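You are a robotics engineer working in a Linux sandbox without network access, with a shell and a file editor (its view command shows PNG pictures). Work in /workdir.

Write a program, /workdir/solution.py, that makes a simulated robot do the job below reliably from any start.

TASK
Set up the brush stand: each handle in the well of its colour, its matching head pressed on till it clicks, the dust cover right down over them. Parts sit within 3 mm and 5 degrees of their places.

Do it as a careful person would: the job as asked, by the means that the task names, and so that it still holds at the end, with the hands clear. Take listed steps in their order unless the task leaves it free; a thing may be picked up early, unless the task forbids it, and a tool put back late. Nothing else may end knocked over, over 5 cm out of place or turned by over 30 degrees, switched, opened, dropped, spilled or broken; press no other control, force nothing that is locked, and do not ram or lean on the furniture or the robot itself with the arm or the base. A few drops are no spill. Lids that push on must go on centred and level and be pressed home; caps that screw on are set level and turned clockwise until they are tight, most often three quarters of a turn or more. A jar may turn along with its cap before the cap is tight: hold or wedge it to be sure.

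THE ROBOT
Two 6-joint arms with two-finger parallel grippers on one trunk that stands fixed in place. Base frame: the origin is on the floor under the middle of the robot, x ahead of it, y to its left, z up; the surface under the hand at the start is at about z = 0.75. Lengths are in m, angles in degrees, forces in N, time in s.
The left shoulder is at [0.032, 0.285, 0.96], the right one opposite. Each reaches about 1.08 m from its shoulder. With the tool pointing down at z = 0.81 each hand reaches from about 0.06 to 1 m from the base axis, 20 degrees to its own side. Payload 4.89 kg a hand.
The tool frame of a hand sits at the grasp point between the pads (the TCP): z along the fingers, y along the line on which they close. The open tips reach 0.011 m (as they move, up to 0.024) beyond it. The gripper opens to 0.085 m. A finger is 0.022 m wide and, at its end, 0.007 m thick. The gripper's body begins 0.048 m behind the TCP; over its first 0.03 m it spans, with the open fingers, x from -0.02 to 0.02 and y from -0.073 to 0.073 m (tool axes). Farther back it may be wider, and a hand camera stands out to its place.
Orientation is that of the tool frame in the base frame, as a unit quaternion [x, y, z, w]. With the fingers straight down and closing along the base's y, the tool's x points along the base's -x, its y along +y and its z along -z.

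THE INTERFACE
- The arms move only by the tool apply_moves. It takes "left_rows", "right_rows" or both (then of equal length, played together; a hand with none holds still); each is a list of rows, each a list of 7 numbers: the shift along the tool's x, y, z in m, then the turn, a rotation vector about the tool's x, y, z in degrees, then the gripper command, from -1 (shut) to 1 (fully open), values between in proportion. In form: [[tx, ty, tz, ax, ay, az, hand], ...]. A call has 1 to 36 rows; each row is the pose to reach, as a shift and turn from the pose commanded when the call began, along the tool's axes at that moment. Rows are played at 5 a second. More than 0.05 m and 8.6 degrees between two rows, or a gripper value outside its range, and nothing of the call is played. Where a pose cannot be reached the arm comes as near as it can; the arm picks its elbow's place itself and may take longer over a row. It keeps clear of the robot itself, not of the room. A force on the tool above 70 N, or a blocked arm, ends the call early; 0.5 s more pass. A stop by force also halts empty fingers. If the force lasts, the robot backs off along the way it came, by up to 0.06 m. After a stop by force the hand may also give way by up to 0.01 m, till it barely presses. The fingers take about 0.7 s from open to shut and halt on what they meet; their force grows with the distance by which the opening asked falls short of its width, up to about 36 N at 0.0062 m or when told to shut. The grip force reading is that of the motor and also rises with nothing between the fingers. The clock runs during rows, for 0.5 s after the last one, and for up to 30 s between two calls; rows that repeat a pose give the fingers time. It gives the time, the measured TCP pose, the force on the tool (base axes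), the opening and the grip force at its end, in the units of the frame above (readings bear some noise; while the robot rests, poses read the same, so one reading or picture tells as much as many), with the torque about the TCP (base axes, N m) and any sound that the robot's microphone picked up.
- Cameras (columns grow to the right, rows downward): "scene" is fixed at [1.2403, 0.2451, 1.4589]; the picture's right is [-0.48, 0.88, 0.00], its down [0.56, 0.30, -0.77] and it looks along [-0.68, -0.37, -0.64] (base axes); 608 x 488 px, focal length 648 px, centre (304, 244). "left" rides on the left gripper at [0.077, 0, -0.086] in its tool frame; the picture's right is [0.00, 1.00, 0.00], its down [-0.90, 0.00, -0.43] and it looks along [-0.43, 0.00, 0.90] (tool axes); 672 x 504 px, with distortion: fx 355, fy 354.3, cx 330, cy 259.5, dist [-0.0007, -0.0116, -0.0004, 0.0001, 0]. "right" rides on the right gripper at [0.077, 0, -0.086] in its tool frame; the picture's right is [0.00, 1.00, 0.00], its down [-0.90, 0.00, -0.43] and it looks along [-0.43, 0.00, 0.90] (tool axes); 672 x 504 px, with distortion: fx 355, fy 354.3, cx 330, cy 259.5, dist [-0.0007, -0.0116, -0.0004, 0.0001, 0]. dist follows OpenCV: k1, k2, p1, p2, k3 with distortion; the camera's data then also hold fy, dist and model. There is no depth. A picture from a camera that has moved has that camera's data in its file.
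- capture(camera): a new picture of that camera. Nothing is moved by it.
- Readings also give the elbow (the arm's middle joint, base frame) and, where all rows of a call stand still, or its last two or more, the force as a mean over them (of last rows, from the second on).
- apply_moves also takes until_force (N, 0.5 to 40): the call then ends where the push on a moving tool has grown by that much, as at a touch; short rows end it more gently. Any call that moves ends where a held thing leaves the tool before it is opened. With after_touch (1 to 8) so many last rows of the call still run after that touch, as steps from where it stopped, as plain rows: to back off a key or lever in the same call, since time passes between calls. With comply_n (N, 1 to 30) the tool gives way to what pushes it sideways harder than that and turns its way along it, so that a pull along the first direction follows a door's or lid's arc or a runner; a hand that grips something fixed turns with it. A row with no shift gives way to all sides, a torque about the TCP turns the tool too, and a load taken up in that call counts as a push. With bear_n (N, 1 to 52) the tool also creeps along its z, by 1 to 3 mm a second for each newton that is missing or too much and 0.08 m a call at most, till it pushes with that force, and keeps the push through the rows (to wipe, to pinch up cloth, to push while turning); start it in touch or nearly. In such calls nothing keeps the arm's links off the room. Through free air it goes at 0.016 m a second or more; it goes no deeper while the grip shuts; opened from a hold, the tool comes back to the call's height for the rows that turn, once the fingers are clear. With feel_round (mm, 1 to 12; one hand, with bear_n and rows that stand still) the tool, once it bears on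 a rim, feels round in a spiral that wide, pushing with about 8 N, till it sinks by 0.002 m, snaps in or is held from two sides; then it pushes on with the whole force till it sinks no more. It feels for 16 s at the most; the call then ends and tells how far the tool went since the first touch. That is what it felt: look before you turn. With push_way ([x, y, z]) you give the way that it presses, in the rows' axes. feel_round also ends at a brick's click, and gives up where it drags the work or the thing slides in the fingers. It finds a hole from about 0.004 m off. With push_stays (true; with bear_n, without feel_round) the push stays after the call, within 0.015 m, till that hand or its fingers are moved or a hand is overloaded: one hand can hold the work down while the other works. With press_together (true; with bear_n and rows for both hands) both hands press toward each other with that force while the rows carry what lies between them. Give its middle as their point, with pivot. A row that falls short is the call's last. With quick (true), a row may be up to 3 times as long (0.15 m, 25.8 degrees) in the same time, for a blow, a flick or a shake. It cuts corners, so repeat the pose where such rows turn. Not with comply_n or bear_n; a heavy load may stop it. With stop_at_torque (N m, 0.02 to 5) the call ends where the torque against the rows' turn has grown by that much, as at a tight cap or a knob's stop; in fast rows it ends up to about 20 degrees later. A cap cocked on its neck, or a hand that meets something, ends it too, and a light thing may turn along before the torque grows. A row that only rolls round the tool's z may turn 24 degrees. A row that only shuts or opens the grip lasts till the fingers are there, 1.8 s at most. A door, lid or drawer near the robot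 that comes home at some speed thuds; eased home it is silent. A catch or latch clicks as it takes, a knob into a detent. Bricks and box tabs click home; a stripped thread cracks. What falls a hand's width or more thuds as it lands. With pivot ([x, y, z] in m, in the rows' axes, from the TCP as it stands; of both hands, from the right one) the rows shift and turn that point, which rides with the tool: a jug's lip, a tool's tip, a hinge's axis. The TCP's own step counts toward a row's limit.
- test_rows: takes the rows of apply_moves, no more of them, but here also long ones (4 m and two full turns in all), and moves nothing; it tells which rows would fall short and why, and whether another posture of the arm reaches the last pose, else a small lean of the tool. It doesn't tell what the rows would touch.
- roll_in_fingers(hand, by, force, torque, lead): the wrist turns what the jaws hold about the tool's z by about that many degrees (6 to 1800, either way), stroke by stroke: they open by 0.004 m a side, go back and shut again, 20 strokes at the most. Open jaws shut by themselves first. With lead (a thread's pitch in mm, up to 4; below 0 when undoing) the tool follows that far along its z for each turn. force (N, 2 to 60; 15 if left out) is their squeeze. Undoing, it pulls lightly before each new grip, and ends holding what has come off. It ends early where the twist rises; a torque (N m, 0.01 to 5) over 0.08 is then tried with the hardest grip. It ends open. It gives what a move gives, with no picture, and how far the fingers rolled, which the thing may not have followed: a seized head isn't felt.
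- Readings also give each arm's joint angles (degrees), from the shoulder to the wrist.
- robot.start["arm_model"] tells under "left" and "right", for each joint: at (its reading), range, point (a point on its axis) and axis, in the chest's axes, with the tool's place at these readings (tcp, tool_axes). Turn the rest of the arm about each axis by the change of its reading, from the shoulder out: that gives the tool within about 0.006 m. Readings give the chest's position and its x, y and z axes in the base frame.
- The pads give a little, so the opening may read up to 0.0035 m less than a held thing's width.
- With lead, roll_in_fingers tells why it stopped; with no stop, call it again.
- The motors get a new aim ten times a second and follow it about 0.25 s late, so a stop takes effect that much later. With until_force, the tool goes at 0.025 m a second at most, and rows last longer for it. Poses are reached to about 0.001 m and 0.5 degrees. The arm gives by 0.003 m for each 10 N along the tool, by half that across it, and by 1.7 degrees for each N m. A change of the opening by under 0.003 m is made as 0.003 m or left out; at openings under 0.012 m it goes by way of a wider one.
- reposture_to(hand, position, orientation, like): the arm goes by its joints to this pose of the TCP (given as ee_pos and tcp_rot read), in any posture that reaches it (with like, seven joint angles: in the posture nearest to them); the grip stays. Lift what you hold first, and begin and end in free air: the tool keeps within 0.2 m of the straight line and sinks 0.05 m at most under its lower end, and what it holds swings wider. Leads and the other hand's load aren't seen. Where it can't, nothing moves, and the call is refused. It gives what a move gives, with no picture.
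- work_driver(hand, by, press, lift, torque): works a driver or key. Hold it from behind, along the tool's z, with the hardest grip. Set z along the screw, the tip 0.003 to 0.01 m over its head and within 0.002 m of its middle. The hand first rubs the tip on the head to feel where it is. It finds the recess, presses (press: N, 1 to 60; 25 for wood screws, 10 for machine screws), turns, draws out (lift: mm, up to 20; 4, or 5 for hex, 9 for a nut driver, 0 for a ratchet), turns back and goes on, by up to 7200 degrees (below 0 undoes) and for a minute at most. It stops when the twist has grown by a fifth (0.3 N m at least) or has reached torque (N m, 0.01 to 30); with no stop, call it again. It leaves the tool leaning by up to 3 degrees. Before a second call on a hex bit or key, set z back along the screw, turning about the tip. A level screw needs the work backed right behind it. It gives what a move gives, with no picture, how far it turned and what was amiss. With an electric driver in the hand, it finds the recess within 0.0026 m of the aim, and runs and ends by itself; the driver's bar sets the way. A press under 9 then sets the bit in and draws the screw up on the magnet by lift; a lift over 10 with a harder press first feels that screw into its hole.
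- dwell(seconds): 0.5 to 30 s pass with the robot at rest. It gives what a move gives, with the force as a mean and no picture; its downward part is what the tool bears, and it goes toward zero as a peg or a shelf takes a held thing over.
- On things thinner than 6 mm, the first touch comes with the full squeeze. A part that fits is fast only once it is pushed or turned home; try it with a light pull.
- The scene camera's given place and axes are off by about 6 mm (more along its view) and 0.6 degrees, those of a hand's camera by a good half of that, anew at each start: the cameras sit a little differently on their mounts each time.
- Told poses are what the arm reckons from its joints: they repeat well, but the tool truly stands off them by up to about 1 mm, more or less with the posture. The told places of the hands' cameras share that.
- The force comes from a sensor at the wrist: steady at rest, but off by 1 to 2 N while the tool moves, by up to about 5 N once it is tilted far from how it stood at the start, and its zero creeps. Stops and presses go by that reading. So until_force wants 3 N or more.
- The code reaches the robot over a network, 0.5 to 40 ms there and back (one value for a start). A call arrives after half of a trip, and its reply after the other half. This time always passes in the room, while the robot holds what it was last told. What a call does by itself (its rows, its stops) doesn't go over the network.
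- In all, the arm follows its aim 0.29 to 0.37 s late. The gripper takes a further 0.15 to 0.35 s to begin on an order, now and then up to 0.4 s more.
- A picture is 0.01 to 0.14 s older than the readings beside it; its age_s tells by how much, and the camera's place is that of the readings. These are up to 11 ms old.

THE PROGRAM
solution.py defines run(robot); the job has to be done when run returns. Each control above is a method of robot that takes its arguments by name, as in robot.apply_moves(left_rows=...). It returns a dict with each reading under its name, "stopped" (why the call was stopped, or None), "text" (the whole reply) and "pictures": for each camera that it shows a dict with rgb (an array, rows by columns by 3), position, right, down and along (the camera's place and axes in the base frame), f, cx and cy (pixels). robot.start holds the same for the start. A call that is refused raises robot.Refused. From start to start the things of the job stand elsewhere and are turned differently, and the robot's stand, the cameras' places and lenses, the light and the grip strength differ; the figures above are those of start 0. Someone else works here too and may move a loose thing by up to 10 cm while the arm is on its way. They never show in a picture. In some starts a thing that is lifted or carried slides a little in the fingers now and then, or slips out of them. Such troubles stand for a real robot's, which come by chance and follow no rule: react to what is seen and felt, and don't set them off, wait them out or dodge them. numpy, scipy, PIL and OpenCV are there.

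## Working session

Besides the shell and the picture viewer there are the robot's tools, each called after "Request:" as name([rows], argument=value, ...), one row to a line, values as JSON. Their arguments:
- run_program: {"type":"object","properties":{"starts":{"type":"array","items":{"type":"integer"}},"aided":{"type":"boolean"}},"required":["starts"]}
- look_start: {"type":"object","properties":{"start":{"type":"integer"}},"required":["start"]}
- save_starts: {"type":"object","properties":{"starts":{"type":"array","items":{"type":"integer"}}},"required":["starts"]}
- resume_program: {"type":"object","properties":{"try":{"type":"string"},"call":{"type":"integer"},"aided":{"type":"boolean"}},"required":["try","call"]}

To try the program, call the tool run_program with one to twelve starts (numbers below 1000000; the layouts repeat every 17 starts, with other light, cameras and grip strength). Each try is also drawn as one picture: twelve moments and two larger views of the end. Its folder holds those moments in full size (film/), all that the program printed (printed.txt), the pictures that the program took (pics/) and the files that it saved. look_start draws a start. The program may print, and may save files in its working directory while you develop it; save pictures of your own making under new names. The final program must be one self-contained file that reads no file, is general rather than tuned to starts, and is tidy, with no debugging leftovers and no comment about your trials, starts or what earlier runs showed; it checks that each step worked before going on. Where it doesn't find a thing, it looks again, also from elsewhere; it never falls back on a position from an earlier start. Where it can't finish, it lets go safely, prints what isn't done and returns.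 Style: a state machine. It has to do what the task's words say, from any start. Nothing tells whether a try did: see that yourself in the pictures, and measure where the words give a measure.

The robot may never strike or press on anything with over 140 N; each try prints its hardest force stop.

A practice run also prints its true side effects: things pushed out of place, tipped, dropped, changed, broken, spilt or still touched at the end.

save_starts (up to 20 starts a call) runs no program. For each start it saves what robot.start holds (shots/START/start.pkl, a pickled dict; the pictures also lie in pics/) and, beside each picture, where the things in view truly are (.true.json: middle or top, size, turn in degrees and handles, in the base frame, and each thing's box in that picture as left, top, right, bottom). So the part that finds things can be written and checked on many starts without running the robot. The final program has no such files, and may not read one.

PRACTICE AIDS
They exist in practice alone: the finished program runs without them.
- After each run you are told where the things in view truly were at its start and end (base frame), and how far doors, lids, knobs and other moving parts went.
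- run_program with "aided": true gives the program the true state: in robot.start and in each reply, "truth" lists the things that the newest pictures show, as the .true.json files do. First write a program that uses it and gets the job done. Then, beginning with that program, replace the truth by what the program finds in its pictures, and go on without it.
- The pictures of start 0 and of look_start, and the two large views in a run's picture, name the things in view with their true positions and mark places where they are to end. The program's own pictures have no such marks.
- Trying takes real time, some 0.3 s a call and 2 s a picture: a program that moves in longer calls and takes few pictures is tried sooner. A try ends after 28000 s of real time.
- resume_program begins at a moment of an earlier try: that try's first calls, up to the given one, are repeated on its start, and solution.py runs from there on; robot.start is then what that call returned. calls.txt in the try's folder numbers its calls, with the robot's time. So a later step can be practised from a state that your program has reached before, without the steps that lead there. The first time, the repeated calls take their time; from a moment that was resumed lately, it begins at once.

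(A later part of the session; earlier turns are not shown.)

```bash
cd /workdir/dev; cat p30_vision.py; cat lib.py; cat dev_tail.py; cat build.py; ls
```

```text
# ---------------------------------------------------------------- pictures

class Camera:
    """A hand camera: its mount in the tool frame and its white balance."""

    def __init__(self, picture, position, rotation):
        axes = np.stack([picture["right"], picture["down"], picture["along"]], axis=1)
        self.told_place = rotation.T @ (picture["position"] - position)
        self.told_axes = rotation.T @ axes
        self.correction = np.zeros(6)
        self.gain = np.ones(3, np.float32)

    def mount(self):
        tilt = Rot.from_rotvec(self.correction[3:]).as_matrix()
        return self.told_place + self.correction[:3], tilt @ self.told_axes


class View:
    """A picture together with the tool pose that it was taken from."""

    def __init__(self, picture, camera, position, rotation, opening):
        self.camera, self.position, self.rotation, self.opening = camera, position, rotation, opening
        self.rgb = picture["rgb"]
        self.focal = np.array([picture["f"], picture.get("fy", picture["f"])], float)
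        self.centre = np.array([picture["cx"], picture["cy"]], float)
        self.dist = np.array(picture.get("dist", np.zeros(5)), float)
        self.maps = {}
        self.place_camera()

    def place_camera(self):
        place, axes = self.camera.mount()
        self.eye, self.axes = self.position + self.rotation @ place, self.rotation @ axes

    def project(self, points):
        local = (np.asarray(points, float) - self.eye) @ self.axes
        depth = np.maximum(local[..., 2], 1e-3)
        x, y = np.clip(local[..., 0] / depth, -1.5, 1.5), np.clip(local[..., 1] / depth, -1.5, 1.5)
        k1, k2, p1, p2, k3 = self.dist
        r2 = x * x + y * y
        radial = 1 + r2 * (k1 + r2 * (k2 + r2 * k3))
        bent = np.stack([x * radial + 2 * p1 * x * y + p2 * (r2 + 2 * x * x),
                         y * radial + p1 * (r2 + 2 * y * y) + 2 * p2 * x * y], axis=-1)
        return bent * self.focal + self.centre

    def rays(self, pixels):
        bent = (np.asarray(pixels, float).reshape(-1, 1, 2) - self.centre) / self.focal
        flat = cv2.undistortPoints(bent, np.eye(3), self.dist).reshape(-1, 2)
        return unit(np.column_stack([flat, np.ones(len(flat))]) @ self.axes.T)

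    def at_height(self, pixels, z):
        rays = self.rays(pixels)
        return self.eye + rays * ((z - self.eye[2]) / np.minimum(rays[:, 2], -1e-3))[:, None]

    def cached(self, name, make):
        if name not in self.maps:
            self.maps[name] = np.asarray(make(), np.float32)
        return self.maps[name]

    def balanced(self):
        return self.cached("rgb", lambda: cv2.GaussianBlur(self.rgb * self.camera.gain / 255, (0, 0), 0.7))

    def hsv(self):
        return cv2.split(self.cached("hsv", lambda: cv2.cvtColor(self.balanced(), cv2.COLOR_RGB2HSV)))

    def strength(self, colour):
        """Each pixel's chroma in the colour's direction; being linear, it has its edges in their true places."""
        weights = np.cos(np.radians(TINTS[colour].edge_hue - np.array([0, 120, 240], np.float32)))
        return self.cached(("strength", colour), lambda: self.balanced() @ weights)

    def mask(self, colour):
        """From 0 to 1: whether each pixel is of the colour."""
        def make():
            tint, (hue, sat, val) = TINTS[colour], self.hsv()
            return (np.exp(-(wrap(hue - tint.hue) / tint.width) ** 4)
                    * ramp(sat, tint.saturation, 1.4 * tint.saturation) * ramp(sat * val, 0.035, 0.07))
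        return self.cached(("mask", colour), make)

    def free(self):
        """1 where the camera's own fingers do not hide the room."""
        def make():
            free = np.zeros(self.rgb.shape[:2], np.uint8)
            free[4:-4, 4:-4] = 1
            for corners in finger_corners(self.opening):
                outline = cv2.convexHull(self.project(self.position + corners @ self.rotation.T).astype(np.int32))
                cv2.fillConvexPoly(free, outline, 0)
            return free
        return self.cached("free", make)

    def blobs(self, colour, least_area):
        count, _, stats, centres = cv2.connectedComponentsWithStats((self.mask(colour) > 0.5).astype(np.uint8))
        return [(centres[k], stats[k, cv2.CC_STAT_AREA]) for k in range(1, count)
                if stats[k, cv2.CC_STAT_AREA] >= least_area]


def ramp(x, low, high):
    return np.clip((x - low) / (high - low), 0, 1)


def sample(image, pixels):
    """The image's values at pixels (any shape), 0 outside."""
    flat = np.asarray(pixels, np.float32).reshape(-1, 2)
    padded = np.concatenate([flat, np.zeros((-len(flat) % 512, 2), np.float32)]).reshape(-1, 512, 2)
    values = cv2.remap(image, padded, None, cv2.INTER_LINEAR, borderMode=cv2.BORDER_CONSTANT)
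    return values.reshape(-1, *image.shape[2:])[:len(flat)].reshape(np.shape(pixels)[:-1] + image.shape[2:])


def outline_normals(view, points, tangents, outward):
    """Pixels of points on an outline and its normals there, turned to the side of the outward ways."""
    pixels = view.project(points)
    along = view.project(points + 1e-4 * tangents) - pixels
    normals = unit(np.stack([along[:, 1], -along[:, 0]], axis=1))
    return pixels, normals * np.sign(dot(normals, view.project(points + 1e-4 * outward) - pixels))


def find_edges(image, pixels, normals, reach):
    """Along each outward normal: the pixel where the image falls most steeply, and that fall."""
    steps = np.arange(-reach - 1.5, reach + 1.51, 0.5)
    profile = sample(image, pixels[:, None] + normals[:, None] * steps[:, None])
    fall = profile[:, :-4] - profile[:, 4:]
    best = np.argmax(fall[:, 1:-1], axis=1) + 1
    rows = np.arange(len(best))
    a, b, c = fall[rows, best - 1], fall[rows, best], fall[rows, best + 1]
    shift = np.clip(0.5 * (a - c) / np.minimum(a - 2 * b + c, -1e-6), -0.5, 0.5)
    edges = pixels + normals * (steps[best + 2] + 0.5 * shift)[:, None]
    return edges, np.where((b >= a) & (b >= c), b, 0.0)


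class Plan:
    """A level plane around a point as a grid, to search pictures for flat patterns of known size."""
    STEP = 0.002

    def __init__(self, middle, half_width):
        ticks = np.arange(-half_width, half_width, self.STEP)
        x, y = np.meshgrid(ticks, ticks)
        self.points = np.stack([x, y, np.zeros_like(x)], axis=-1) + middle

    def of(self, view, image):
        return sample(image, view.project(self.points))

    def best(self, image, offsets, weights, yaws):
        """Where and how turned the weighted sum of the image at the offsets (along, across) is greatest."""
        pad = int(np.abs(offsets).max() * 1.5 / self.STEP) + 2
        padded, size = np.pad(image, pad), len(image)
        found = (-np.inf, None, None)
        for yaw in yaws:
            shifts = np.round(offsets @ np.stack([heading(yaw), heading(yaw + 90)]) / self.STEP).astype(int) + pad
            total = sum(w * padded[y:y + size, x:x + size] for (x, y, _), w in zip(shifts, weights))
            row, column = np.unravel_index(np.argmax(total), total.shape)
            if total[row, column] > found[0]:
                found = (float(total[row, column]), self.points[row, column].copy(), float(yaw))
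        return found
import sys, glob, pickle, time
from tools import load, save, grid, zoom
import numpy as np
np.set_printoptions(suppress=True, linewidth=200, precision=2)
for f in sorted(glob.glob('/workdir/dev/p[0-9][0-9]_*.py')): exec(compile(open(f).read(), f, 'exec'), globals())
def views(run, hand):
    out={}; cam=None
    for f in sorted(glob.glob(f'/workdir/runs/{run}/shot*_{hand}_*.pkl')):
        o=pickle.load(open(f,'rb')); p=o['pictures'][hand]; P=np.array(o[hand+'_ee_pos']); R=Rot.from_quat(o[hand+'_tcp_rot']).as_matrix()
        cam=cam or Camera(p,P,R); out[o['tag']]=View(p,cam,P,R,o[hand+'_gripper_width'])
    return out
def truth(run):
    by={}
    for t in pickle.load(open(f'/workdir/runs/{run}/truth.pkl','rb')): by.setdefault(t['name'],[]).append(t)
    return by
NAMES=dict(pink='powder',teal='blusher',purple='contour',yellow='blending',blue='shader')
def calibrated(run,hand):
    V=views(run,hand); S=[]; 
    for t,v in V.items():
        if 'stand' not in t: continue
        if not S:
            s=find_stand(v,.792,3)
            if s: balance_white(v,s)
        s=find_stand(v,.792,5)
        s=s and fit_stand([v],s,True)
        if s is None: continue
        if S and s.colours!=st.colours: s=Stand(s.centre,s.yaw+180,s.colours[::-1])
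        st=s; S.append((v,ring_centres(v,s)))
    st=calibrate(v.camera,S,st,.1)
    for v in V.values(): v.place_camera()
    return V,st
def show(v,gamma=0.7): return np.clip(255*(v.rgb*v.camera.gain/255.)**gamma,0,255).astype(np.uint8)
from PIL import Image
def SH(k): return KNOB if k[0]=='cover' else (HANDLES if k[0]=='handle' else HEADS)[k[1]]
class Rec:
    """recorded views of a run: r[n] is the View taken at call n; .info its record"""
    def __init__(s,run):
        s.dir=glob.glob(f'/workdir/runs/{run}*')[0]; s.rec=pickle.load(open(s.dir+'/rec.pkl','rb')); s.cams={}
        for h,d in s.rec['cameras'].items():
            c=Camera.__new__(Camera); vars(c).update(d); s.cams[h]=c
        s.files=[f for f in sorted(glob.glob(s.dir+'/pics/*.png'),key=lambda f:int(f.split('/')[-1].split('_')[0])) if not f.split('/')[-1].startswith('000')]
        s.info={v['n']:v for v in s.rec['views']}; s.index={v['n']:k for k,v in enumerate(s.rec['views'])}; s.calls={c['n']:c for c in s.rec['calls']}
    def __getitem__(s,n):
        i=s.info[n]; f=s.files[s.index[n]]; assert i['hand'] in f
        v=View(dict(rgb=np.array(Image.open(f).convert('RGB')),f=i['focal'][0],fy=i['focal'][1],cx=i['centre'][0],cy=i['centre'][1],dist=i['dist']),s.cams[i['hand']],i['position'],i['rotation'],i['opening'])
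        v.info=i; v.n=n; return v
    def of(s,state,kind=None): return [n for n,i in s.info.items() if i['state']==state and (kind is None or (i['part'] and i['part'][0]==kind))]
    def between(s,a,b): return [s[n] for n in s.info if a<=n<=b]
def room_at(v):
    i=v.info; r=Room()
    if i['stand']: r.set_stand(Stand(*i['stand']))
    r.rods={SH(k):Rod(SH(k),*x) for k,x in i['rods'].items()}; r.seated={SH(k):np.zeros(3) for k in i['seated']}
    r.cups={HANDLES[c]:x for c,x in i['cups'].items()}
    r.board=i['board'] and Slab(*i['board']); r.cover=i['cover'] and Slab(*i['cover']); return r
def load_at(v):
    b,a,s,w=v.info['load']; return Load(Rod(SH(v.info['part']),b,a),s,w)
def label(im,t):
    im=np.ascontiguousarray(im); cv2.putText(im,str(t),(4,16),0,0.55,(255,255,0),1); return im
def mark(im,v,pts,col=(0,255,0)):
    im=np.ascontiguousarray(im)
    for p in v.project(np.array(pts)).reshape(-1,2): cv2.circle(im,(int(round(p[0])),int(round(p[1]))),1,col,-1)
    return im
def half(im,k=.5): return cv2.resize(im,None,fx=k,fy=k,interpolation=cv2.INTER_AREA)
def key_of(sh): return 'dust cover' if sh==KNOB else 'handle#'+sh.colour if sh.kind=='handle' else NAMES[sh.colour]+' brush head'
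def groups(r,states):
    out=[];last=None
    for n,i in r.info.items():
        if i['state'] in states:
            if last and n-last[0]<=3 and last[1]==(i['state'],i['part']) and len(out[-1])<3: out[-1].append(n)
            else: out.append([n])
            last=(n,(i['state'],i['part']))
    return out


# ================= development only =================
import pickle, time, traceback
np.set_printoptions(suppress=True, linewidth=200, precision=1)
_LOG = []
_REC = dict(views=[], calls=[])
def _log(*a):
    _LOG.append(" ".join(str(x) for x in a))
def _mm(v): return np.round(np.asarray(v, float) * 1000, 1)
_NAMES = dict(pink='powder', teal='blusher', purple='contour', yellow='blending', blue='shader')

class _Spy:
    def __init__(self, robot):
        self.r, self.start, self.Refused = robot, robot.start, robot.Refused
        self.n, self.t, self.job, self.truth, self.state, self.pics = 0, 0, None, {}, '', 0
        self.track(robot.start.get("truth"))
        self.shifts, self.drops, self.rng = 0, 0, np.random.default_rng(int(robot.start['pictures']['scene']['rgb'].sum()))
    def track(self, truth):
        if not truth: return
        job = self.job
        arm = job and job.arm
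        held = arm and arm.load and arm.load.rod.shape
        handles = [t for t in truth if t['name'] == 'brush handle']
        keyed = {t['name']: {'tilt': 0, 'yaw': 0, **t} for t in truth if t['name'] != 'brush handle' and 'centre' in t}
        old = {k: v for k, v in self.truth.items() if k.startswith('handle#')}
        if handles and not old and len(handles) == 5:
            for c, t in zip(('purple', 'pink', 'yellow', 'blue', 'teal'), sorted(handles, key=lambda t: t['centre'][1])): keyed['handle#' + c] = t
        elif handles and old:
            ks = list(old)
            ref = [arm.load.rod.carried(arm.position, arm.rotation).at(.0435) if held and held.kind == 'handle' and k == 'handle#' + held.colour else np.array(old[k]['centre']) for k in ks]
            d = np.array([[np.linalg.norm(r - t['centre']) ** .5 for t in handles] for r in ref])
            for i, j in zip(*linear_sum_assignment(d)): keyed[ks[i]] = handles[j]
        for k, t in keyed.items():
            o = self.truth.get(k)
            if held and k == _key(held):
                rod = arm.load.rod.carried(arm.position, arm.rotation)
                c = rod.at(held.length / 2) if held != KNOB else rod.at(KNOB_HEIGHT - .085)
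                e = arm.rotation.T @ (t['centre'] - c); w = t['centre'] - c
                cur = (e, t['tilt'] - angle_between(rod.axis, UP) + (wrap(t['yaw'] - azimuth(arm.rotation @ arm.load.side), 180) if held == KNOB else 0))
                last = getattr(self, 'inhand', None)
                if last is None or last[0] is not arm.load or np.linalg.norm(last[1][0] - e) > .0016 or abs(last[1][1] - cur[1]) > 1.6:
                    yaw = f" yaw {wrap(t['yaw'] - azimuth(arm.rotation @ arm.load.side), 180):.1f}" if held == KNOB else ''
                    _log(f"    [{self.n}] TRUE in hand: tool {_mm(e)} world {_mm(w)} tilt {t['tilt']} (thought {angle_between(rod.axis, UP):.0f}){yaw}")
                    self.inhand = (arm.load, cur)
                self.truth[k] = t
            elif o is None: self.truth[k] = t
            elif np.linalg.norm(np.subtract(o['centre'], t['centre'])) > .0019 or abs(o['tilt'] - t['tilt']) > 2:
                _log(f"    [{self.n}] TRUE MOVED {k}: by {_mm(np.subtract(t['centre'], o['centre']))} to {t['centre']} yaw {o['yaw']}->{t['yaw']} tilt {o['tilt']}->{t['tilt']}" + (f" tcp {arm.position.round(3).tolist()}" if arm else ''))
                self.truth[k] = t
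    def apply_moves(self, **kw):
        self.n += 1
        if self.n > 1600 or time.time() - _T0[0] > 5000: raise RuntimeError("dev limit")
        hand = 'left' if 'left_rows' in kw else 'right'
        arm = next(a for a in self.job.arms if a.hand == hand); rows = kw[hand + '_rows']
        if _INJECT and arm.load and self.state == 'carry' and len(rows) > 6 and self.drops < _INJECT['most'] and self.rng.random() < _INJECT.get(arm.load.rod.shape.kind, 0) and arm.load.rod.shape not in _DROPPED:
            _DROPPED.append(arm.load.rod.shape)
            k = int(self.rng.integers(1, len(rows) - 2)); self.drops += 1; g = 2 * (arm.width + .012) / FULL_OPENING - 1
            o = self.r.apply_moves(**{hand + '_rows': [r[:6] + [g if j >= k else -1] for j, r in enumerate(rows[:k + 3])]})
            _log(f"    [{self.n}] NOTE injected drop at row {k}/{len(rows)} tcp {o[hand + '_ee_pos']} {[l for l in o['text'].splitlines() if 'heard' in l]}")
            o = dict(self.r.apply_moves(**{hand + '_rows': [[0] * 6 + [-1]] * 4}), stopped='injected: the held thing left the tool'); self.n += 1
        else:
            o = self.r.apply_moves(**kw)
        self.t = o['time_s']
        arm.take_readings({**o, 'text': ''})
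        heard = [l for l in o['text'].split('\n') if 'heard' in l]
        _REC['calls'].append(dict(n=self.n, kw=kw, o={k: v for k, v in o.items() if k != 'pictures'}))
        if heard or (o['stopped'] and 'was asked' not in o['stopped']): _log(f"    [{self.n}] {(o['stopped'] or '')[:70]} {heard}")
        if 'leant' in o['text']: _log(f"    [{self.n}] !! LEANT")
        if 'until_force' in kw and self.state in ('put_in', 'lay_down') and arm.load:
            rod = arm.load.rod.carried(arm.position, arm.rotation); seat = self.job.room.seat(rod.shape)
            _log(f"    [{self.n}] touch {kw['until_force']}: {'stop' if o['stopped'] else 'free'} off seat {_mm(rod.base - seat.base)} F {np.array(o[hand + '_force'])} w {arm.width * 1000:.1f}")
        self.track(o.get('truth'))
        return o
    def capture(self, **kw):
        self.n += 1
        o = self.r.capture(**kw)
        self.track(o.get('truth'))
        return o

def _key(shape):
    return 'dust cover' if shape == KNOB else 'handle#' + shape.colour if shape.kind == 'handle' else _NAMES[shape.colour] + ' brush head'

def _wrap_state(name):
    f = getattr(Job, name)
    def g(self, *a):
        spy = self.robot; spy.state = name; t0 = time.process_time()
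        if name not in ('choose', 'let_go'): _log(f"[{spy.n}] t={spy.t:.0f} {name} {self.part or ''} {self.arm.hand[0]}")
        if _INJECT and name == 'carry' and self.part != KNOB and spy.shifts < 2 and spy.rng.random() < _INJECT.get('stand', 0):
            room, old = self.room, self.room.stand; room.stand = None; seated, room.seated = room.seated, {}; others = room.things(self.part); room.stand, room.seated = old, seated
            for _ in range(50):
                new = Stand(old.centre + heading(spy.rng.uniform(0, 360)) * spy.rng.uniform(.02, .09), old.yaw + spy.rng.uniform(-15, 15), old.colours)
                if new.centre[0] < old.centre[0] + .02 and distances(others, new.at(*rectangle_sides(FLANGE_SIZE, (8, 3))[0].T, -.035)).min() > .02 and new.wells()[:, 0].min() > room.landmarks()[:, 0].min() + .01:
                    room.stand = new; spy.shifts += 1; _log(f"    NOTE stand memory shifted by {_mm(new.centre - old.centre)} {new.yaw - old.yaw:.0f}"); break
        try:
            return f(self, *a)
        except Exception as e:
            _log(f"    [{spy.n}] !! {type(e).__name__}: {e}"); raise
        finally:
            if time.process_time() - t0 > 8: _log(f"    cpu {time.process_time() - t0:.0f}")
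            if name == 'calibrate':
                for arm in self.arms: _log('    cam', arm.hand, _mm(arm.camera.correction[:3]), np.degrees(arm.camera.correction[3:]).round(2).tolist())
    setattr(Job, name, g)
for _n in _STATES: _wrap_state(_n)

_pick_up = Room.pick_up
def _look_pick_up(self, shape):
    _pick_up(self, shape)
    if _SPY[0].truth: _SPY[0].job.arm.view()
Room.pick_up = _look_pick_up

_view = Arm.view
def _rec_view(self):
    v = _view(self); spy = self.robot; job = spy.job
    _REC['views'].append(dict(n=spy.n, hand=self.hand, position=v.position, rotation=v.rotation, opening=v.opening, focal=v.focal, centre=v.centre, dist=v.dist,
        state=spy.state, part=job.part and (job.part.kind, job.part.colour), truth=dict(spy.truth),
        load=self.load and (self.load.rod.base, self.load.rod.axis, self.load.side, self.load.width),
        stand=job.room.stand and (job.room.stand.centre, job.room.stand.yaw, job.room.stand.colours),
        rods={(s.kind, s.colour): (r.base, r.axis) for s, r in job.room.rods.items()}, seated=[(s.kind, s.colour) for s in job.room.seated],
        cups={s.colour: c for s, c in job.room.cups.items()},
        board=job.room.board and (job.room.board.centre, job.room.board.yaw), cover=job.room.cover and (job.room.cover.centre, job.room.cover.yaw)))
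    return v
Arm.view = _rec_view

_notice = Job.notice
def _log_notice(self, views, shape):
    ok = _notice(self, views, shape); rod = self.room.place_of(shape); t = self.robot.truth.get(_key(shape))
    if shape == self.part or self.robot.state in ('survey', 'overview'):
        if rod is not None and (ok or shape == self.part):
            c = rod.at(shape.length / 2) if shape != KNOB else rod.at(KNOB_HEIGHT - .085)
            err = f"err {_mm(c - t['centre'])} tilt {angle_between(rod.axis, UP):.0f}/{t['tilt']}" if t else f"at {c.round(3).tolist()} tilt {angle_between(rod.axis, UP):.0f}"
            if shape == self.part or not t or np.linalg.norm(c - t['centre']) > .003:
                _log(f"    {'saw' if ok else 'NOT seen'} {shape} {err}" + (f" az {azimuth(rod.axis):.0f}" if not rod.upright else '') + (f" yaw {self.room.cover.yaw:.1f}/{t and t['yaw']}" if shape == KNOB else ''))
    return ok
Job.notice = _log_notice

_set_stand = Room.set_stand
def _log_set_stand(self, stand):
    old = self.stand; _set_stand(self, stand); t = _SPY[0].truth.get('brush stand')
    d = old and np.linalg.norm(stand.wells() - old.wells(), axis=1).max()
    if not old or d > .0008 or _SPY[0].state == 'calibrate':
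        _log(f"    stand {'change ' + str(_mm(stand.centre - old.centre)) + f' {wrap(stand.yaw - old.yaw):.2f}' if old else stand.colours}" + (f" err {_mm(stand.centre - t['centre'] - .021 * UP)} {wrap(stand.yaw - t['yaw'], 180):.1f}" if t else ''))
Room.set_stand = _log_set_stand
_SPY = []
_DROPPED = []
def _each_run(self):
    spy, room, state = self.robot, self.room, self.overview
    def abandon(shape, why):
        _log(f"[{spy.n}] ABANDON {shape}: {why}")
        for s in {shape, HEADS[shape.colour]}:
            if s in PARTS: PARTS.remove(s); STAGES[s.kind].remove(s)
        t = spy.truth.get(_key(shape))
        if t and t['centre'][2] < .7: room.rods.pop(shape, None)
        self.hints = []; room.leeway = 0.0
    PARTS[:] = [*HANDLES.values(), *HEADS.values(), KNOB]; STAGES.update(handle=list(HANDLES.values()), head=list(HEADS.values()))
    for _ in range(520):
        try: state = state()
        except (Trouble, self.robot.Refused):
            self.setbacks[self.part] += 1; state = self.recover
        if state is None or self.stage() == 'cover' and not self.arm.load and not _INJECT.get('cover') and not room.cover_home and self.inspected_for == 'cover': return
        for s in list(PARTS):
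            t = spy.truth.get(_key(s))
            if s in PARTS and s != KNOB and t and t['centre'][2] < .7 and state in (self.recover, self.survey) and not self.arm.load: abandon(s, 'floor'); self.room.seated.pop(s, None)
        if self.setbacks[self.part] > 8:
            if self.arm.load and self.arm.holds(): return
            if self.part == KNOB or self.part is None: return
            lost = self.missing() or [self.part]
            if KNOB in lost: return
            self.setbacks[self.part] = 0
            for s in lost: abandon(s, 'setbacks')
            state = self.recover
if _INJECT and _INJECT.get('each'): Job.run = _each_run
_T0 = [time.time()]

def run(robot):
    spy = _Spy(robot); _SPY[:] = [spy]; _LOG.clear(); _DROPPED.clear(); _REC['views'].clear(); _REC['calls'].clear(); t0 = _T0[0] = time.time()
    job = Job(spy); spy.job = job
    import builtins, io
    globals()['print'] = lambda *a: builtins.print(*a) if not str(a[0]).startswith('Setback') else None
    try:
        job.run()
    except Exception:
        _log(traceback.format_exc()); print("CRASH", traceback.format_exc()[-600:])
    finally:
        _log(f"end calls {spy.n} pics {len(_REC['views'])} t={spy.t:.0f} real {time.time() - t0:.0f} cpu {time.process_time():.0f}")
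        _REC['cameras'] = {a.hand: vars(a.camera) for a in job.arms}
        open('log.txt', 'w').write("\n".join(_LOG) + "\n")
        pickle.dump(_REC, open('rec.pkl', 'wb'))
import glob, re, sys
src=''.join(open(f).read() for f in sorted(glob.glob('/workdir/dev/p[0-9][0-9]_*.py')))
if 'final' not in sys.argv:
    job=src[src.index('# ------------------------------------------------------------ states'):src.index('def run(robot)')]
    states=[n for n,a in re.findall(r'^    def (\w+)\((self)\):',job,re.M)]
    inject=eval(sys.argv[2]) if 'inject' in sys.argv else None
    src+=f'\n\n_STATES = {states}\n_INJECT = {inject}\n'+open('/workdir/dev/dev_tail.py').read()
compile(src,'solution.py','exec')
open('/workdir/solution.py','w').write(src); print(len(src.splitlines()),'lines')
base.py
brief.py
build.py
chk.py
collect.py
colours.py
dev_tail.py
drops.py
ed.py
exp1.py
exp2.py
explore1.py
final_019.py.txt
final_021.py.txt
final_028.py.txt
kin_test.py
lib.py
p10_head.py
p20_robot.py
p30_vision.py
p35_stand.py
p40_rods.py
p45_boxes.py
p50_room.py
p60_arm.py
p70_plan.py
p80_job.py
pp.py
t2.py
t_1033.py
t_a.py
t_bare.py
t_c.py
t_c2.py
t_c3.py
t_c4.py
t_c5.py
t_c6.py
t_c7.py
t_cal.py
t_carry.py
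t_cases.py
t_cover.py
t_drop.py
t_fail.py
t_false.py
t_handles.py
t_held.py
t_held2.py
t_knob.py
t_left.py
t_mc.py
t_mch.py
t_new.py
t_new2.py
t_ph.py
t_place.py
t_plan.py
t_plan2.py
t_rods.py
t_roll.py
t_side.py
t_slip.py
t_stand.py
t_sv.py
t_tries.py
t_vis.py
t_ways.py
t_y.py
t_y2.py
tools.py
```

```bash
cd /workdir/dev; sed -n 150,240p p45_boxes.py; cat p20_robot.py; cat t_held2.py; ls ../runs | awk -F_ '{print $1}' | uniq -c | tr '\n' ' '; ls ../runs/028_start4003/pics/ | grep json | head -3; cat ../runs/028_start4003/pics/277_right.json
```

```text
        return grid, np.array([cover_support(views, moved, play) for moved in covers])

    grid, scores = tried(drops, turns, 3)
    drop, turned = grid[np.argmax(scores)]
    grid, scores = tried(drop + np.linspace(-0.0015, 0.0015, 7), turned + np.linspace(-2, 2, 21), 1.5)
    return *np.average(grid, axis=0, weights=np.maximum(scores - 0.93 * scores.max(), 1e-9)), scores.max()


def fit_lean(views, cover):
    """The cover, swung about its knob until its edges show best, and how well they show."""
    random, middle = np.random.default_rng(0), knob_of(cover).at(KNOB_HEIGHT / 2)
    for sigma, play in [(0.05, 7), (0.035, 5), (0.02, 3), (0.012, 2), (0.006, 1.5)]:
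        swung = Rot.from_rotvec(random.normal(0, sigma, (80, 3))).as_matrix() @ cover.axes()
        covers = [Slab(middle + KNOB_HEIGHT / 2 * axes[:, 2], azimuth(axes[:, 0]), up=axes[:, 2]) for axes in swung]
        cover = max([cover] + covers, key=lambda option: cover_support(views, option, play))
    return cover, cover_support(views, cover, 1.5)


def find_cover(views, top_z, last):
    """The cover by its gold knob, whose top is expected near the given height, and by its faint edges.

    How it leant when it was last seen serves as one more guess."""
    def with_body(knob):
        cover = Slab(knob.at(KNOB_HEIGHT), 0.0, up=knob.axis)
        _, cover.yaw, support = fit_cover(views, cover, [0.0], np.arange(0.0, 180.0, 2.0))
        return cover, support

    guesses = [Rod(KNOB, view.at_height(pixel, z - 0.008)[0] - 0.014 * UP, UP) for view in views
               for pixel, _ in view.blobs("gold", 150) for z in top_z + np.array([-0.03, -0.01, 0.0, 0.015, 0.03])]
    scores = [second_best([knob_likeness(view, guess) for view in views]) for guess in guesses]
    if not guesses or max(scores) < 0.2:
        return None
    plumb, leaning = (fit_knob(views, guesses[int(np.argmax(scores))], slack) for slack in (1e-5, 1.0))
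    cover, support = with_body(replace(plumb, axis=UP)) if plumb else (None, 0.0)
    if leaning and len(views) > 1:
        starts = [with_body(leaning)[0]] + [last] * bool(last and last.up[2] < 1)
        other, better = max((fit_lean(views, start) for start in starts), key=lambda option: option[1])
        if better > 1.15 * support and angle_between(other.up, UP) > 1.5:
            cover, support = other, better
    return cover if support > (4.0 if len(views) > 1 else 2.0) else None


def follow_held_cover(view, load):
    """Correct the load if the picture shows that the cover has slid or turned in the fingers; tells whether so."""
    drop, turned, support = fit_cover([view], load.cover(view.position, view.rotation),
                                      np.arange(-0.0015, 0.015, 0.0015), np.arange(-14, 14.1, 0.8))
    slid = support > 3.0 and (drop > 0.002 or abs(turned) > 0.9)
    if slid:
        load.slide_down(drop)
        load.side = turn(load.rod.axis, turned) @ load.side
    return slid


def swing_in_fingers(view, rod):
    """By how many degrees the picture shows a held head to have swung away from the given place.

    It is in shadow there, so only the purity of its colours is used, which tells the rims of sleeve and ferrule."""
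    shape, value = rod.shape, view.hsv()[2] + 0.04
    own, gold = view.strength(shape.colour) / value, view.strength("gold") / value
    swings, slides = np.arange(-70, 71, 5.0), np.arange(-0.01, 0.0101, 0.0005)
    axes = Rot.from_rotvec(np.outer(swings, view.rotation[:, 1]), degrees=True).apply(rod.axis)[:, None]
    bases = rod.at(shape.body_end / 2 + slides)[:, None, None] - shape.body_end / 2 * axes
    angles, scores = np.radians(np.linspace(-60, 60, 13))[:, None], -np.abs(swings) / 1000
    for s, radius, image in [(0.0, shape.radius, -own), (shape.body_end, shape.radius, own - gold),
                             (shape.gold_end, shape.gold_radius, gold)]:
        toward, side, _ = facing(view.eye, bases, axes, s)
        toward = np.where((s == 0) & (dot(view.eye - bases, axes) < 0), -toward, toward)
        rim = bases + s * axes + radius * (np.cos(angles) * toward + np.sin(angles) * side)
        before, after = (sample(image, view.project(rim + step * rod.axis)) for step in (-0.0006, 0.0006))
        contrast = (before - after).mean(axis=-1)
        scores = scores + np.maximum(contrast, 0.95 * cv2.dilate(contrast, np.ones((5, 1))))
    return abs(swings[np.argmax(scores.max(axis=0))])


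def looks_bare(view, points):
    """Whether a picture shows plain table, without the outline of any thing, at the points."""
    light = np.log(cv2.GaussianBlur(view.balanced(), (0, 0), 1.5) + 0.1)
    outlines, pixels = np.hypot(*np.gradient(light, axis=(0, 1))).max(axis=2), view.project(points)
    seen = sample(cv2.erode(view.free(), np.ones((25, 25))), pixels) > 0.99
    return seen.mean() > 0.8 and np.mean(sample(outlines, pixels)[seen] > 0.07) < 0.005


def has_left(view, rod, others):
    """Whether a picture shows that a part is no longer in its place, which the other things must not hide."""
    if rod.shape == KNOB:
        return knob_likeness(view, rod) < 0.25
    points = rod_outline(view, rod, first_seen(rod))[0]
    if len(points) < 20 or np.sum(sample(view.free(), view.project(points)) > 0.99) < 20:
        return False
    sights = points[:, None] + unit(view.eye - points)[:, None] * np.arange(0.008, 0.1, 0.004)[:, None]
    return np.mean(distances(others, sights).min(axis=1) < 0.001) < 0.2 and agreement([view], rod) < 0.3


# ---------------------------------------------------------------- the robot's build

ARM_BASE = np.array([0.06, -0.42, 0.96])
MIRROR = {"right": np.array([1.0, 1.0, 1.0]), "left": np.array([1.0, -1.0, 1.0])}
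UPPER_ARM, FOREARM, WRIST_OFFSET, WRIST_LINK, TOOL_LENGTH = 0.425, 0.392, 0.134, 0.1, 0.242
FULL_OPENING, PAD_WIDTH = 0.085, 0.022
ARM_RADII = np.array([0.062, 0.062, 0.095, 0.075, 0.07, 0.07])
CAMERA_PLACE, CAMERA_LEAN = np.array([0.077, 0.0, -0.086]), 25.5

Posture = namedtuple("Posture", "wrist_angles strain balls")


def tool_rotation(yaw, pitch):
    """The tool pointing down, its fingers leaning ahead by pitch (the camera behind them), turned by yaw."""
    ahead, angle = heading(yaw), np.radians(pitch)
    z = ahead * np.sin(angle) - UP * np.cos(angle)
    y = np.cross(UP, ahead)
    return np.column_stack([np.cross(y, z), y, z])


def posture(hand, positions, rotations):
    """How the arm stands at tool poses: angles that give the tool's turn, its strain and balls on its links.

    The strain grows as the arm nears its limits and is infinite beyond them."""
    mirror = MIRROR[hand]
    x, z = rotations[..., 0] * mirror, rotations[..., 2] * mirror
    wrist = positions * mirror - TOOL_LENGTH * z - ARM_BASE
    distance = np.maximum(np.hypot(wrist[..., 0], wrist[..., 1]), 0.2)
    pan = np.degrees(np.arctan2(wrist[..., 1], wrist[..., 0]) - np.arcsin(WRIST_OFFSET / distance))
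    ahead, side = heading(pan), heading(pan + 90)
    lean, swing = np.arctan2(dot(z, ahead), -z[..., 2:]), np.arccos(np.clip(dot(z, side), -1, 1))
    spur = ahead * np.cos(lean) + UP * np.sin(lean)
    roll = np.arctan2(-dot(x, np.cross(z, spur)), -dot(x, spur))
    corner = wrist - WRIST_LINK * spur
    out, high = dot(corner, ahead), corner[..., 2:]
    bend = np.arccos(np.clip((out ** 2 + high ** 2 - UPPER_ARM ** 2 - FOREARM ** 2) / (2 * UPPER_ARM * FOREARM), -1, 1))
    shoulder = np.arctan2(out, high) - np.arctan2(FOREARM * np.sin(bend), UPPER_ARM + FOREARM * np.cos(bend))
    elbow = UPPER_ARM * (ahead * np.sin(shoulder) + UP * np.cos(shoulder))
    forearm_end = corner - WRIST_OFFSET * side
    balls = [wrist, corner] + [forearm_end + part * (elbow - forearm_end) for part in (0, 0.17, 0.34, 0.5)]
    lean, swing, roll, bend, shoulder = (np.degrees(angle[..., 0]) for angle in (lean, swing, roll, bend, shoulder))
    margins = np.stack([(bend - 14) / 32, (150 - bend) / 15, (170 - np.abs(roll)) / 8,
                        (70 - np.abs(swing - 90)) / 15, (shoulder + bend + lean - 15) / 15]).min(axis=0)
    strain = np.where(margins > 0, (1 - np.clip(margins, 0, 1)) ** 2, np.inf)
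    return Posture(np.stack([pan, lean, swing, roll], axis=-1), strain, (np.stack(balls, axis=-2) + ARM_BASE) * mirror)


def rotations_from(hand, wrist_angles):
    """The tool's turn at the angles that posture() gives."""
    pan = wrist_angles[..., 0]
    lean, swing, roll = (np.radians(wrist_angles[..., k:k + 1]) for k in (1, 2, 3))
    ahead, side = heading(pan), heading(pan + 90)
    z = side * np.cos(swing) + np.sin(swing) * (ahead * np.sin(lean) - UP * np.cos(lean))
    spur = ahead * np.cos(lean) + UP * np.sin(lean)
    x, z = -(spur * np.cos(roll) + np.cross(z, spur) * np.sin(roll)) * MIRROR[hand], z * MIRROR[hand]
    return np.stack([x, np.cross(z, x), z], axis=-1)


def tip_depth(opening):
    """How far the fingertips reach beyond the TCP."""
    return 0.024 - 0.013 * (opening / FULL_OPENING) ** 2.5


def finger_boxes(opening):
    """Pad, fingertip, finger and link of each side as boxes (two opposite corners) in the tool frame."""
    half, tip = opening / 2, tip_depth(opening)
    one = np.array([((-0.011, half, tip - 0.038), (0.011, half + 0.0075, tip)),
                    ((-0.007, half, tip - 0.038), (0.007, half + 0.014, tip - 0.007)),
                    ((-0.014, half + 0.002, tip - 0.059), (0.014, half + 0.030, tip - 0.038)),
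                    ((-0.020, 0.010, -0.085), (0.020, max(0.066, half + 0.032), tip - 0.064))])
    return np.concatenate([one, one * [1, -1, 1]])


def box_points(box, spacing):
    """Points on the faces of a box, at most the spacing apart."""
    counts = np.ceil(np.abs(np.subtract(*box)) / spacing).astype(int) + 1
    steps = np.array(list(itertools.product(*[np.linspace(0, 1, n) for n in counts])))
    return box[0] + steps[np.any(steps % 1 == 0, axis=1)] * np.subtract(box[1], box[0])


def finger_corners(opening):
    return [box_points(box, 1.0) for box in finger_boxes(opening)]


@lru_cache(maxsize=None)
def hand_balls(opening):
    """The hand as balls in the tool frame (x, y, z, radius); those far from the fingertips include a margin."""
    parts = [(box_points(box, spacing), margin) for box, (spacing, margin) in
             zip(finger_boxes(opening), [(0.0056, 0.0), (0.0048, 0.0), (0.011, 0.002), (0.021, 0.006)] * 2)]
    parts.append((box_points(np.array([(-0.056, -0.02, -0.124), (-0.031, 0.02, -0.085)]), 0.021), 0.006))
    camera = [(0.067, -0.098), (0.089, -0.087), (0.1, -0.108), (0.078, -0.119), (0.058, -0.125), (0.045, -0.11)]
    parts.append((np.array([(x, y, z) for x, z in camera for y in (-0.013, 0.013)]), 0.007))
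    parts.append((np.outer([-0.115, -0.14, -0.17, -0.2], UP), 0.046))
    return np.concatenate([np.column_stack([points, np.full(len(points), radius)]) for points, radius in parts])
from lib import *
A=[]
for d in sorted(glob.glob('/workdir/runs/01[3-8]_*')+glob.glob('/workdir/runs/02[02-9]_*')):
    try: r=Rec(d.split('/')[-1])
    except Exception: continue
    for n in r.of('carry','head')+r.of('put_in','head'):
        if not r.info[n]['load']: continue
        v=r[n]; rod=load_at(v).rod.carried(v.position,v.rotation); t=v.info['truth'].get(key_of(rod.shape))
        if t and angle_between(rod.axis,UP)<5: A.append((swing_in_fingers(v,rod),t['tilt'],d[-14:],n))
print(len(A),sorted(A)[-6:])
r=Rec('022_start3004'); n=[n for n in r.of('carry','head') if r.info[n]['part'][1]=='teal'][0]; v=r[n]; rod=load_at(v).rod.carried(v.position,v.rotation)
v.rgb=np.array(Image.open('/workdir/runs/021_start3004/pics/229_right.png').convert('RGB')); print('BAD',swing_in_fingers(v,rod))
      1 002       6 004       1 005       1 006       1 007       1 008       1 009       4 010       6 011       6 012       1 013       6 014       6 015       6 016      10 017       8 018       4 019       8 020      12 021       3 022       1 023       1 024       1 025       8 026       8 027      12 028 000_left.json
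000_right.json
000_scene.json
{"position": [0.6227, 0.072, 0.8869], "right": [0.1368, 0.9906, -0.0048], "down": [0.1653, -0.0181, 0.9861], "along": [0.9767, -0.1357, -0.1662], "f": 355.0, "cx": 330.0, "cy": 259.5, "fy": 354.3, "dist": [-0.0007, -0.0116, -0.0004, 0.0001, 0], "model": "radial", "age_s": 0.047}
```

```bash
cd /workdir/dev; cat p35_stand.py | sed -n 60,124p; cat ../runs/028_start4003/pics/000_right.json; cat ed.py; ls ../runs/028_start4003/pics | grep png | head -30 | tr '\n' ' '; ls ../runs/028_start4003/pics | grep png | sed -n 88,130p | tr '\n' ' '
```

```text
            return None
        x = least_squares(misfit, x, loss="cauchy", f_scale=reach / 5, x_scale=[1e-3, 1e-3, 1e-3, 1, 1e-3]).x
    close = np.abs(misfit(x)) < 1.0
    return posed(x) if close.sum() >= 35 and close.mean() > 0.6 and abs(x[4] - RING_RADIUS) < 0.0015 else None


def ring_centres(view, stand):
    """The pixel of the middle of each ring that is seen whole, by the well's number."""
    centres = {}
    for k, (well, colour) in enumerate(zip(stand.wells(), stand.colours)):
        x = np.array([*well[:2], RING_RADIUS])
        for reach in (4, 2):
            found = ring_edges(view, np.array([*x[:2], well[2]]), colour, reach)
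            if len(found[0]) < 27:
                break
            fit = least_squares(lambda x: ring_misfit(view, np.array([*x[:2], well[2]]), found, x[2]), x,
                                loss="soft_l1", f_scale=0.3)
            x = fit.x
        else:
            if np.sqrt(np.mean(fit.fun ** 2)) < 0.5:
                centres[k] = view.project([*x[:2], well[2]])
    return centres


def balance_white(view, stand):
    """Set the camera's gains so that the stand's top is grey."""
    along, across = np.meshgrid(np.linspace(-0.09, 0.09, 40), [-0.021, -0.018, 0.018, 0.021])
    pixels = view.project(stand.at(along.ravel(), across.ravel()))
    white = np.median(sample(view.rgb.astype(np.float32), pixels[sample(view.free(), pixels) > 0.99]), axis=0)
    view.camera.gain = (white.mean() / white).astype(np.float32)
    view.maps.clear()


def spot_stand(view, top_z):
    """The stand in a picture of a camera whose mount and white balance are not yet known, or None."""
    gain, stand = view.camera.gain, find_stand(view, top_z, 3)
    if stand:
        balance_white(view, stand)
        stand = find_stand(view, top_z, 5)
    stand = stand and fit_stand([view], stand, free_height=True)
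    if not stand:
        view.camera.gain = gain
        view.maps.clear()
    return stand


def calibrate(camera, sightings, stand, stand_slack):
    """Find the camera's mount and the stand from ring centres seen from several sides; None if they disagree.

    The table's stated height is trusted as long as the pictures do not clearly speak against it."""
    def misfit(x):
        camera.correction = x[:6]
        wells, errors = Stand(x[6:9], x[9]).wells(), []
        for view, centres in sightings:
            view.place_camera()
            errors += [view.project(wells[k]) - pixel for k, pixel in centres.items()]
        height = 5 * np.tanh((x[8] - TABLE_Z - STAND_HEIGHT) / 0.003)
        return np.concatenate(errors + [x[:3] * 75, x[3:6] * 40, (x[6:8] - stand.centre[:2]) / stand_slack, [height]])

    start = np.concatenate([camera.correction, stand.centre, [stand.yaw]])
    fit = least_squares(misfit, start, x_scale=[1e-3] * 9 + [1])
    if np.sqrt(np.mean(misfit(fit.x)[:-9] ** 2)) > 0.9:
        misfit(start)
        return None
    return Stand(fit.x[6:9], fit.x[9], stand.colours)
{"position": [0.4991, -0.2081, 1.1418], "right": [0.002, 1.0, -0.0018], "down": [0.9037, -0.0009, 0.4282], "along": [0.4282, -0.0025, -0.9037], "f": 355.0, "cx": 330.0, "cy": 259.5, "fy": 354.3, "dist": [-0.0007, -0.0116, -0.0004, 0.0001, 0], "model": "radial", "age_s": 0.03}def sub(f,a,b):
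    f='/workdir/dev/'+f; s=open(f).read(); assert s.count(a)==1,(f,a[:60],s.count(a)); open(f,'w').write(s.replace(a,b))
def between(f,a,b,new):
    f='/workdir/dev/'+f; s=open(f).read(); i=s.index(a); j=s.index(b,i+1) if b else len(s); open(f,'w').write(s[:i]+new+s[j:])
000_left.png 000_right.png 000_scene.png 003_right.png 006_right.png 008_right.png 011_right.png 013_right.png 016_right.png 018_right.png 022_left.png 025_left.png 027_left.png 030_left.png 032_left.png 035_left.png 037_left.png 040_left.png 042_left.png 045_left.png 049_right.png 052_right.png 054_right.png 057_right.png 059_right.png 062_right.png 064_right.png 067_right.png 069_right.png 073_left.png 301_right.png 303_right.png 305_right.png 307_right.png 309_right.png 311_right.png 313_right.png 315_right.png 317_right.png 320_right.png 322_right.png 324_right.png 326_right.png 328_right.png 330_right.png 332_right.png 334_right.png 336_right.png 338_right.png 341_right.png 343_right.png 345_right.png 347_right.png 349_right.png 351_right.png 354_left.png 356_left.png 358_left.png 361_right.png 364_right.png 366_right.png 368_right.png 370_right.png 372_right.png 374_right.png 376_right.png 378_right.png 380_right.png 382_right.png 384_right.png 387_right.png 389_right.png 391_right.png 
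```

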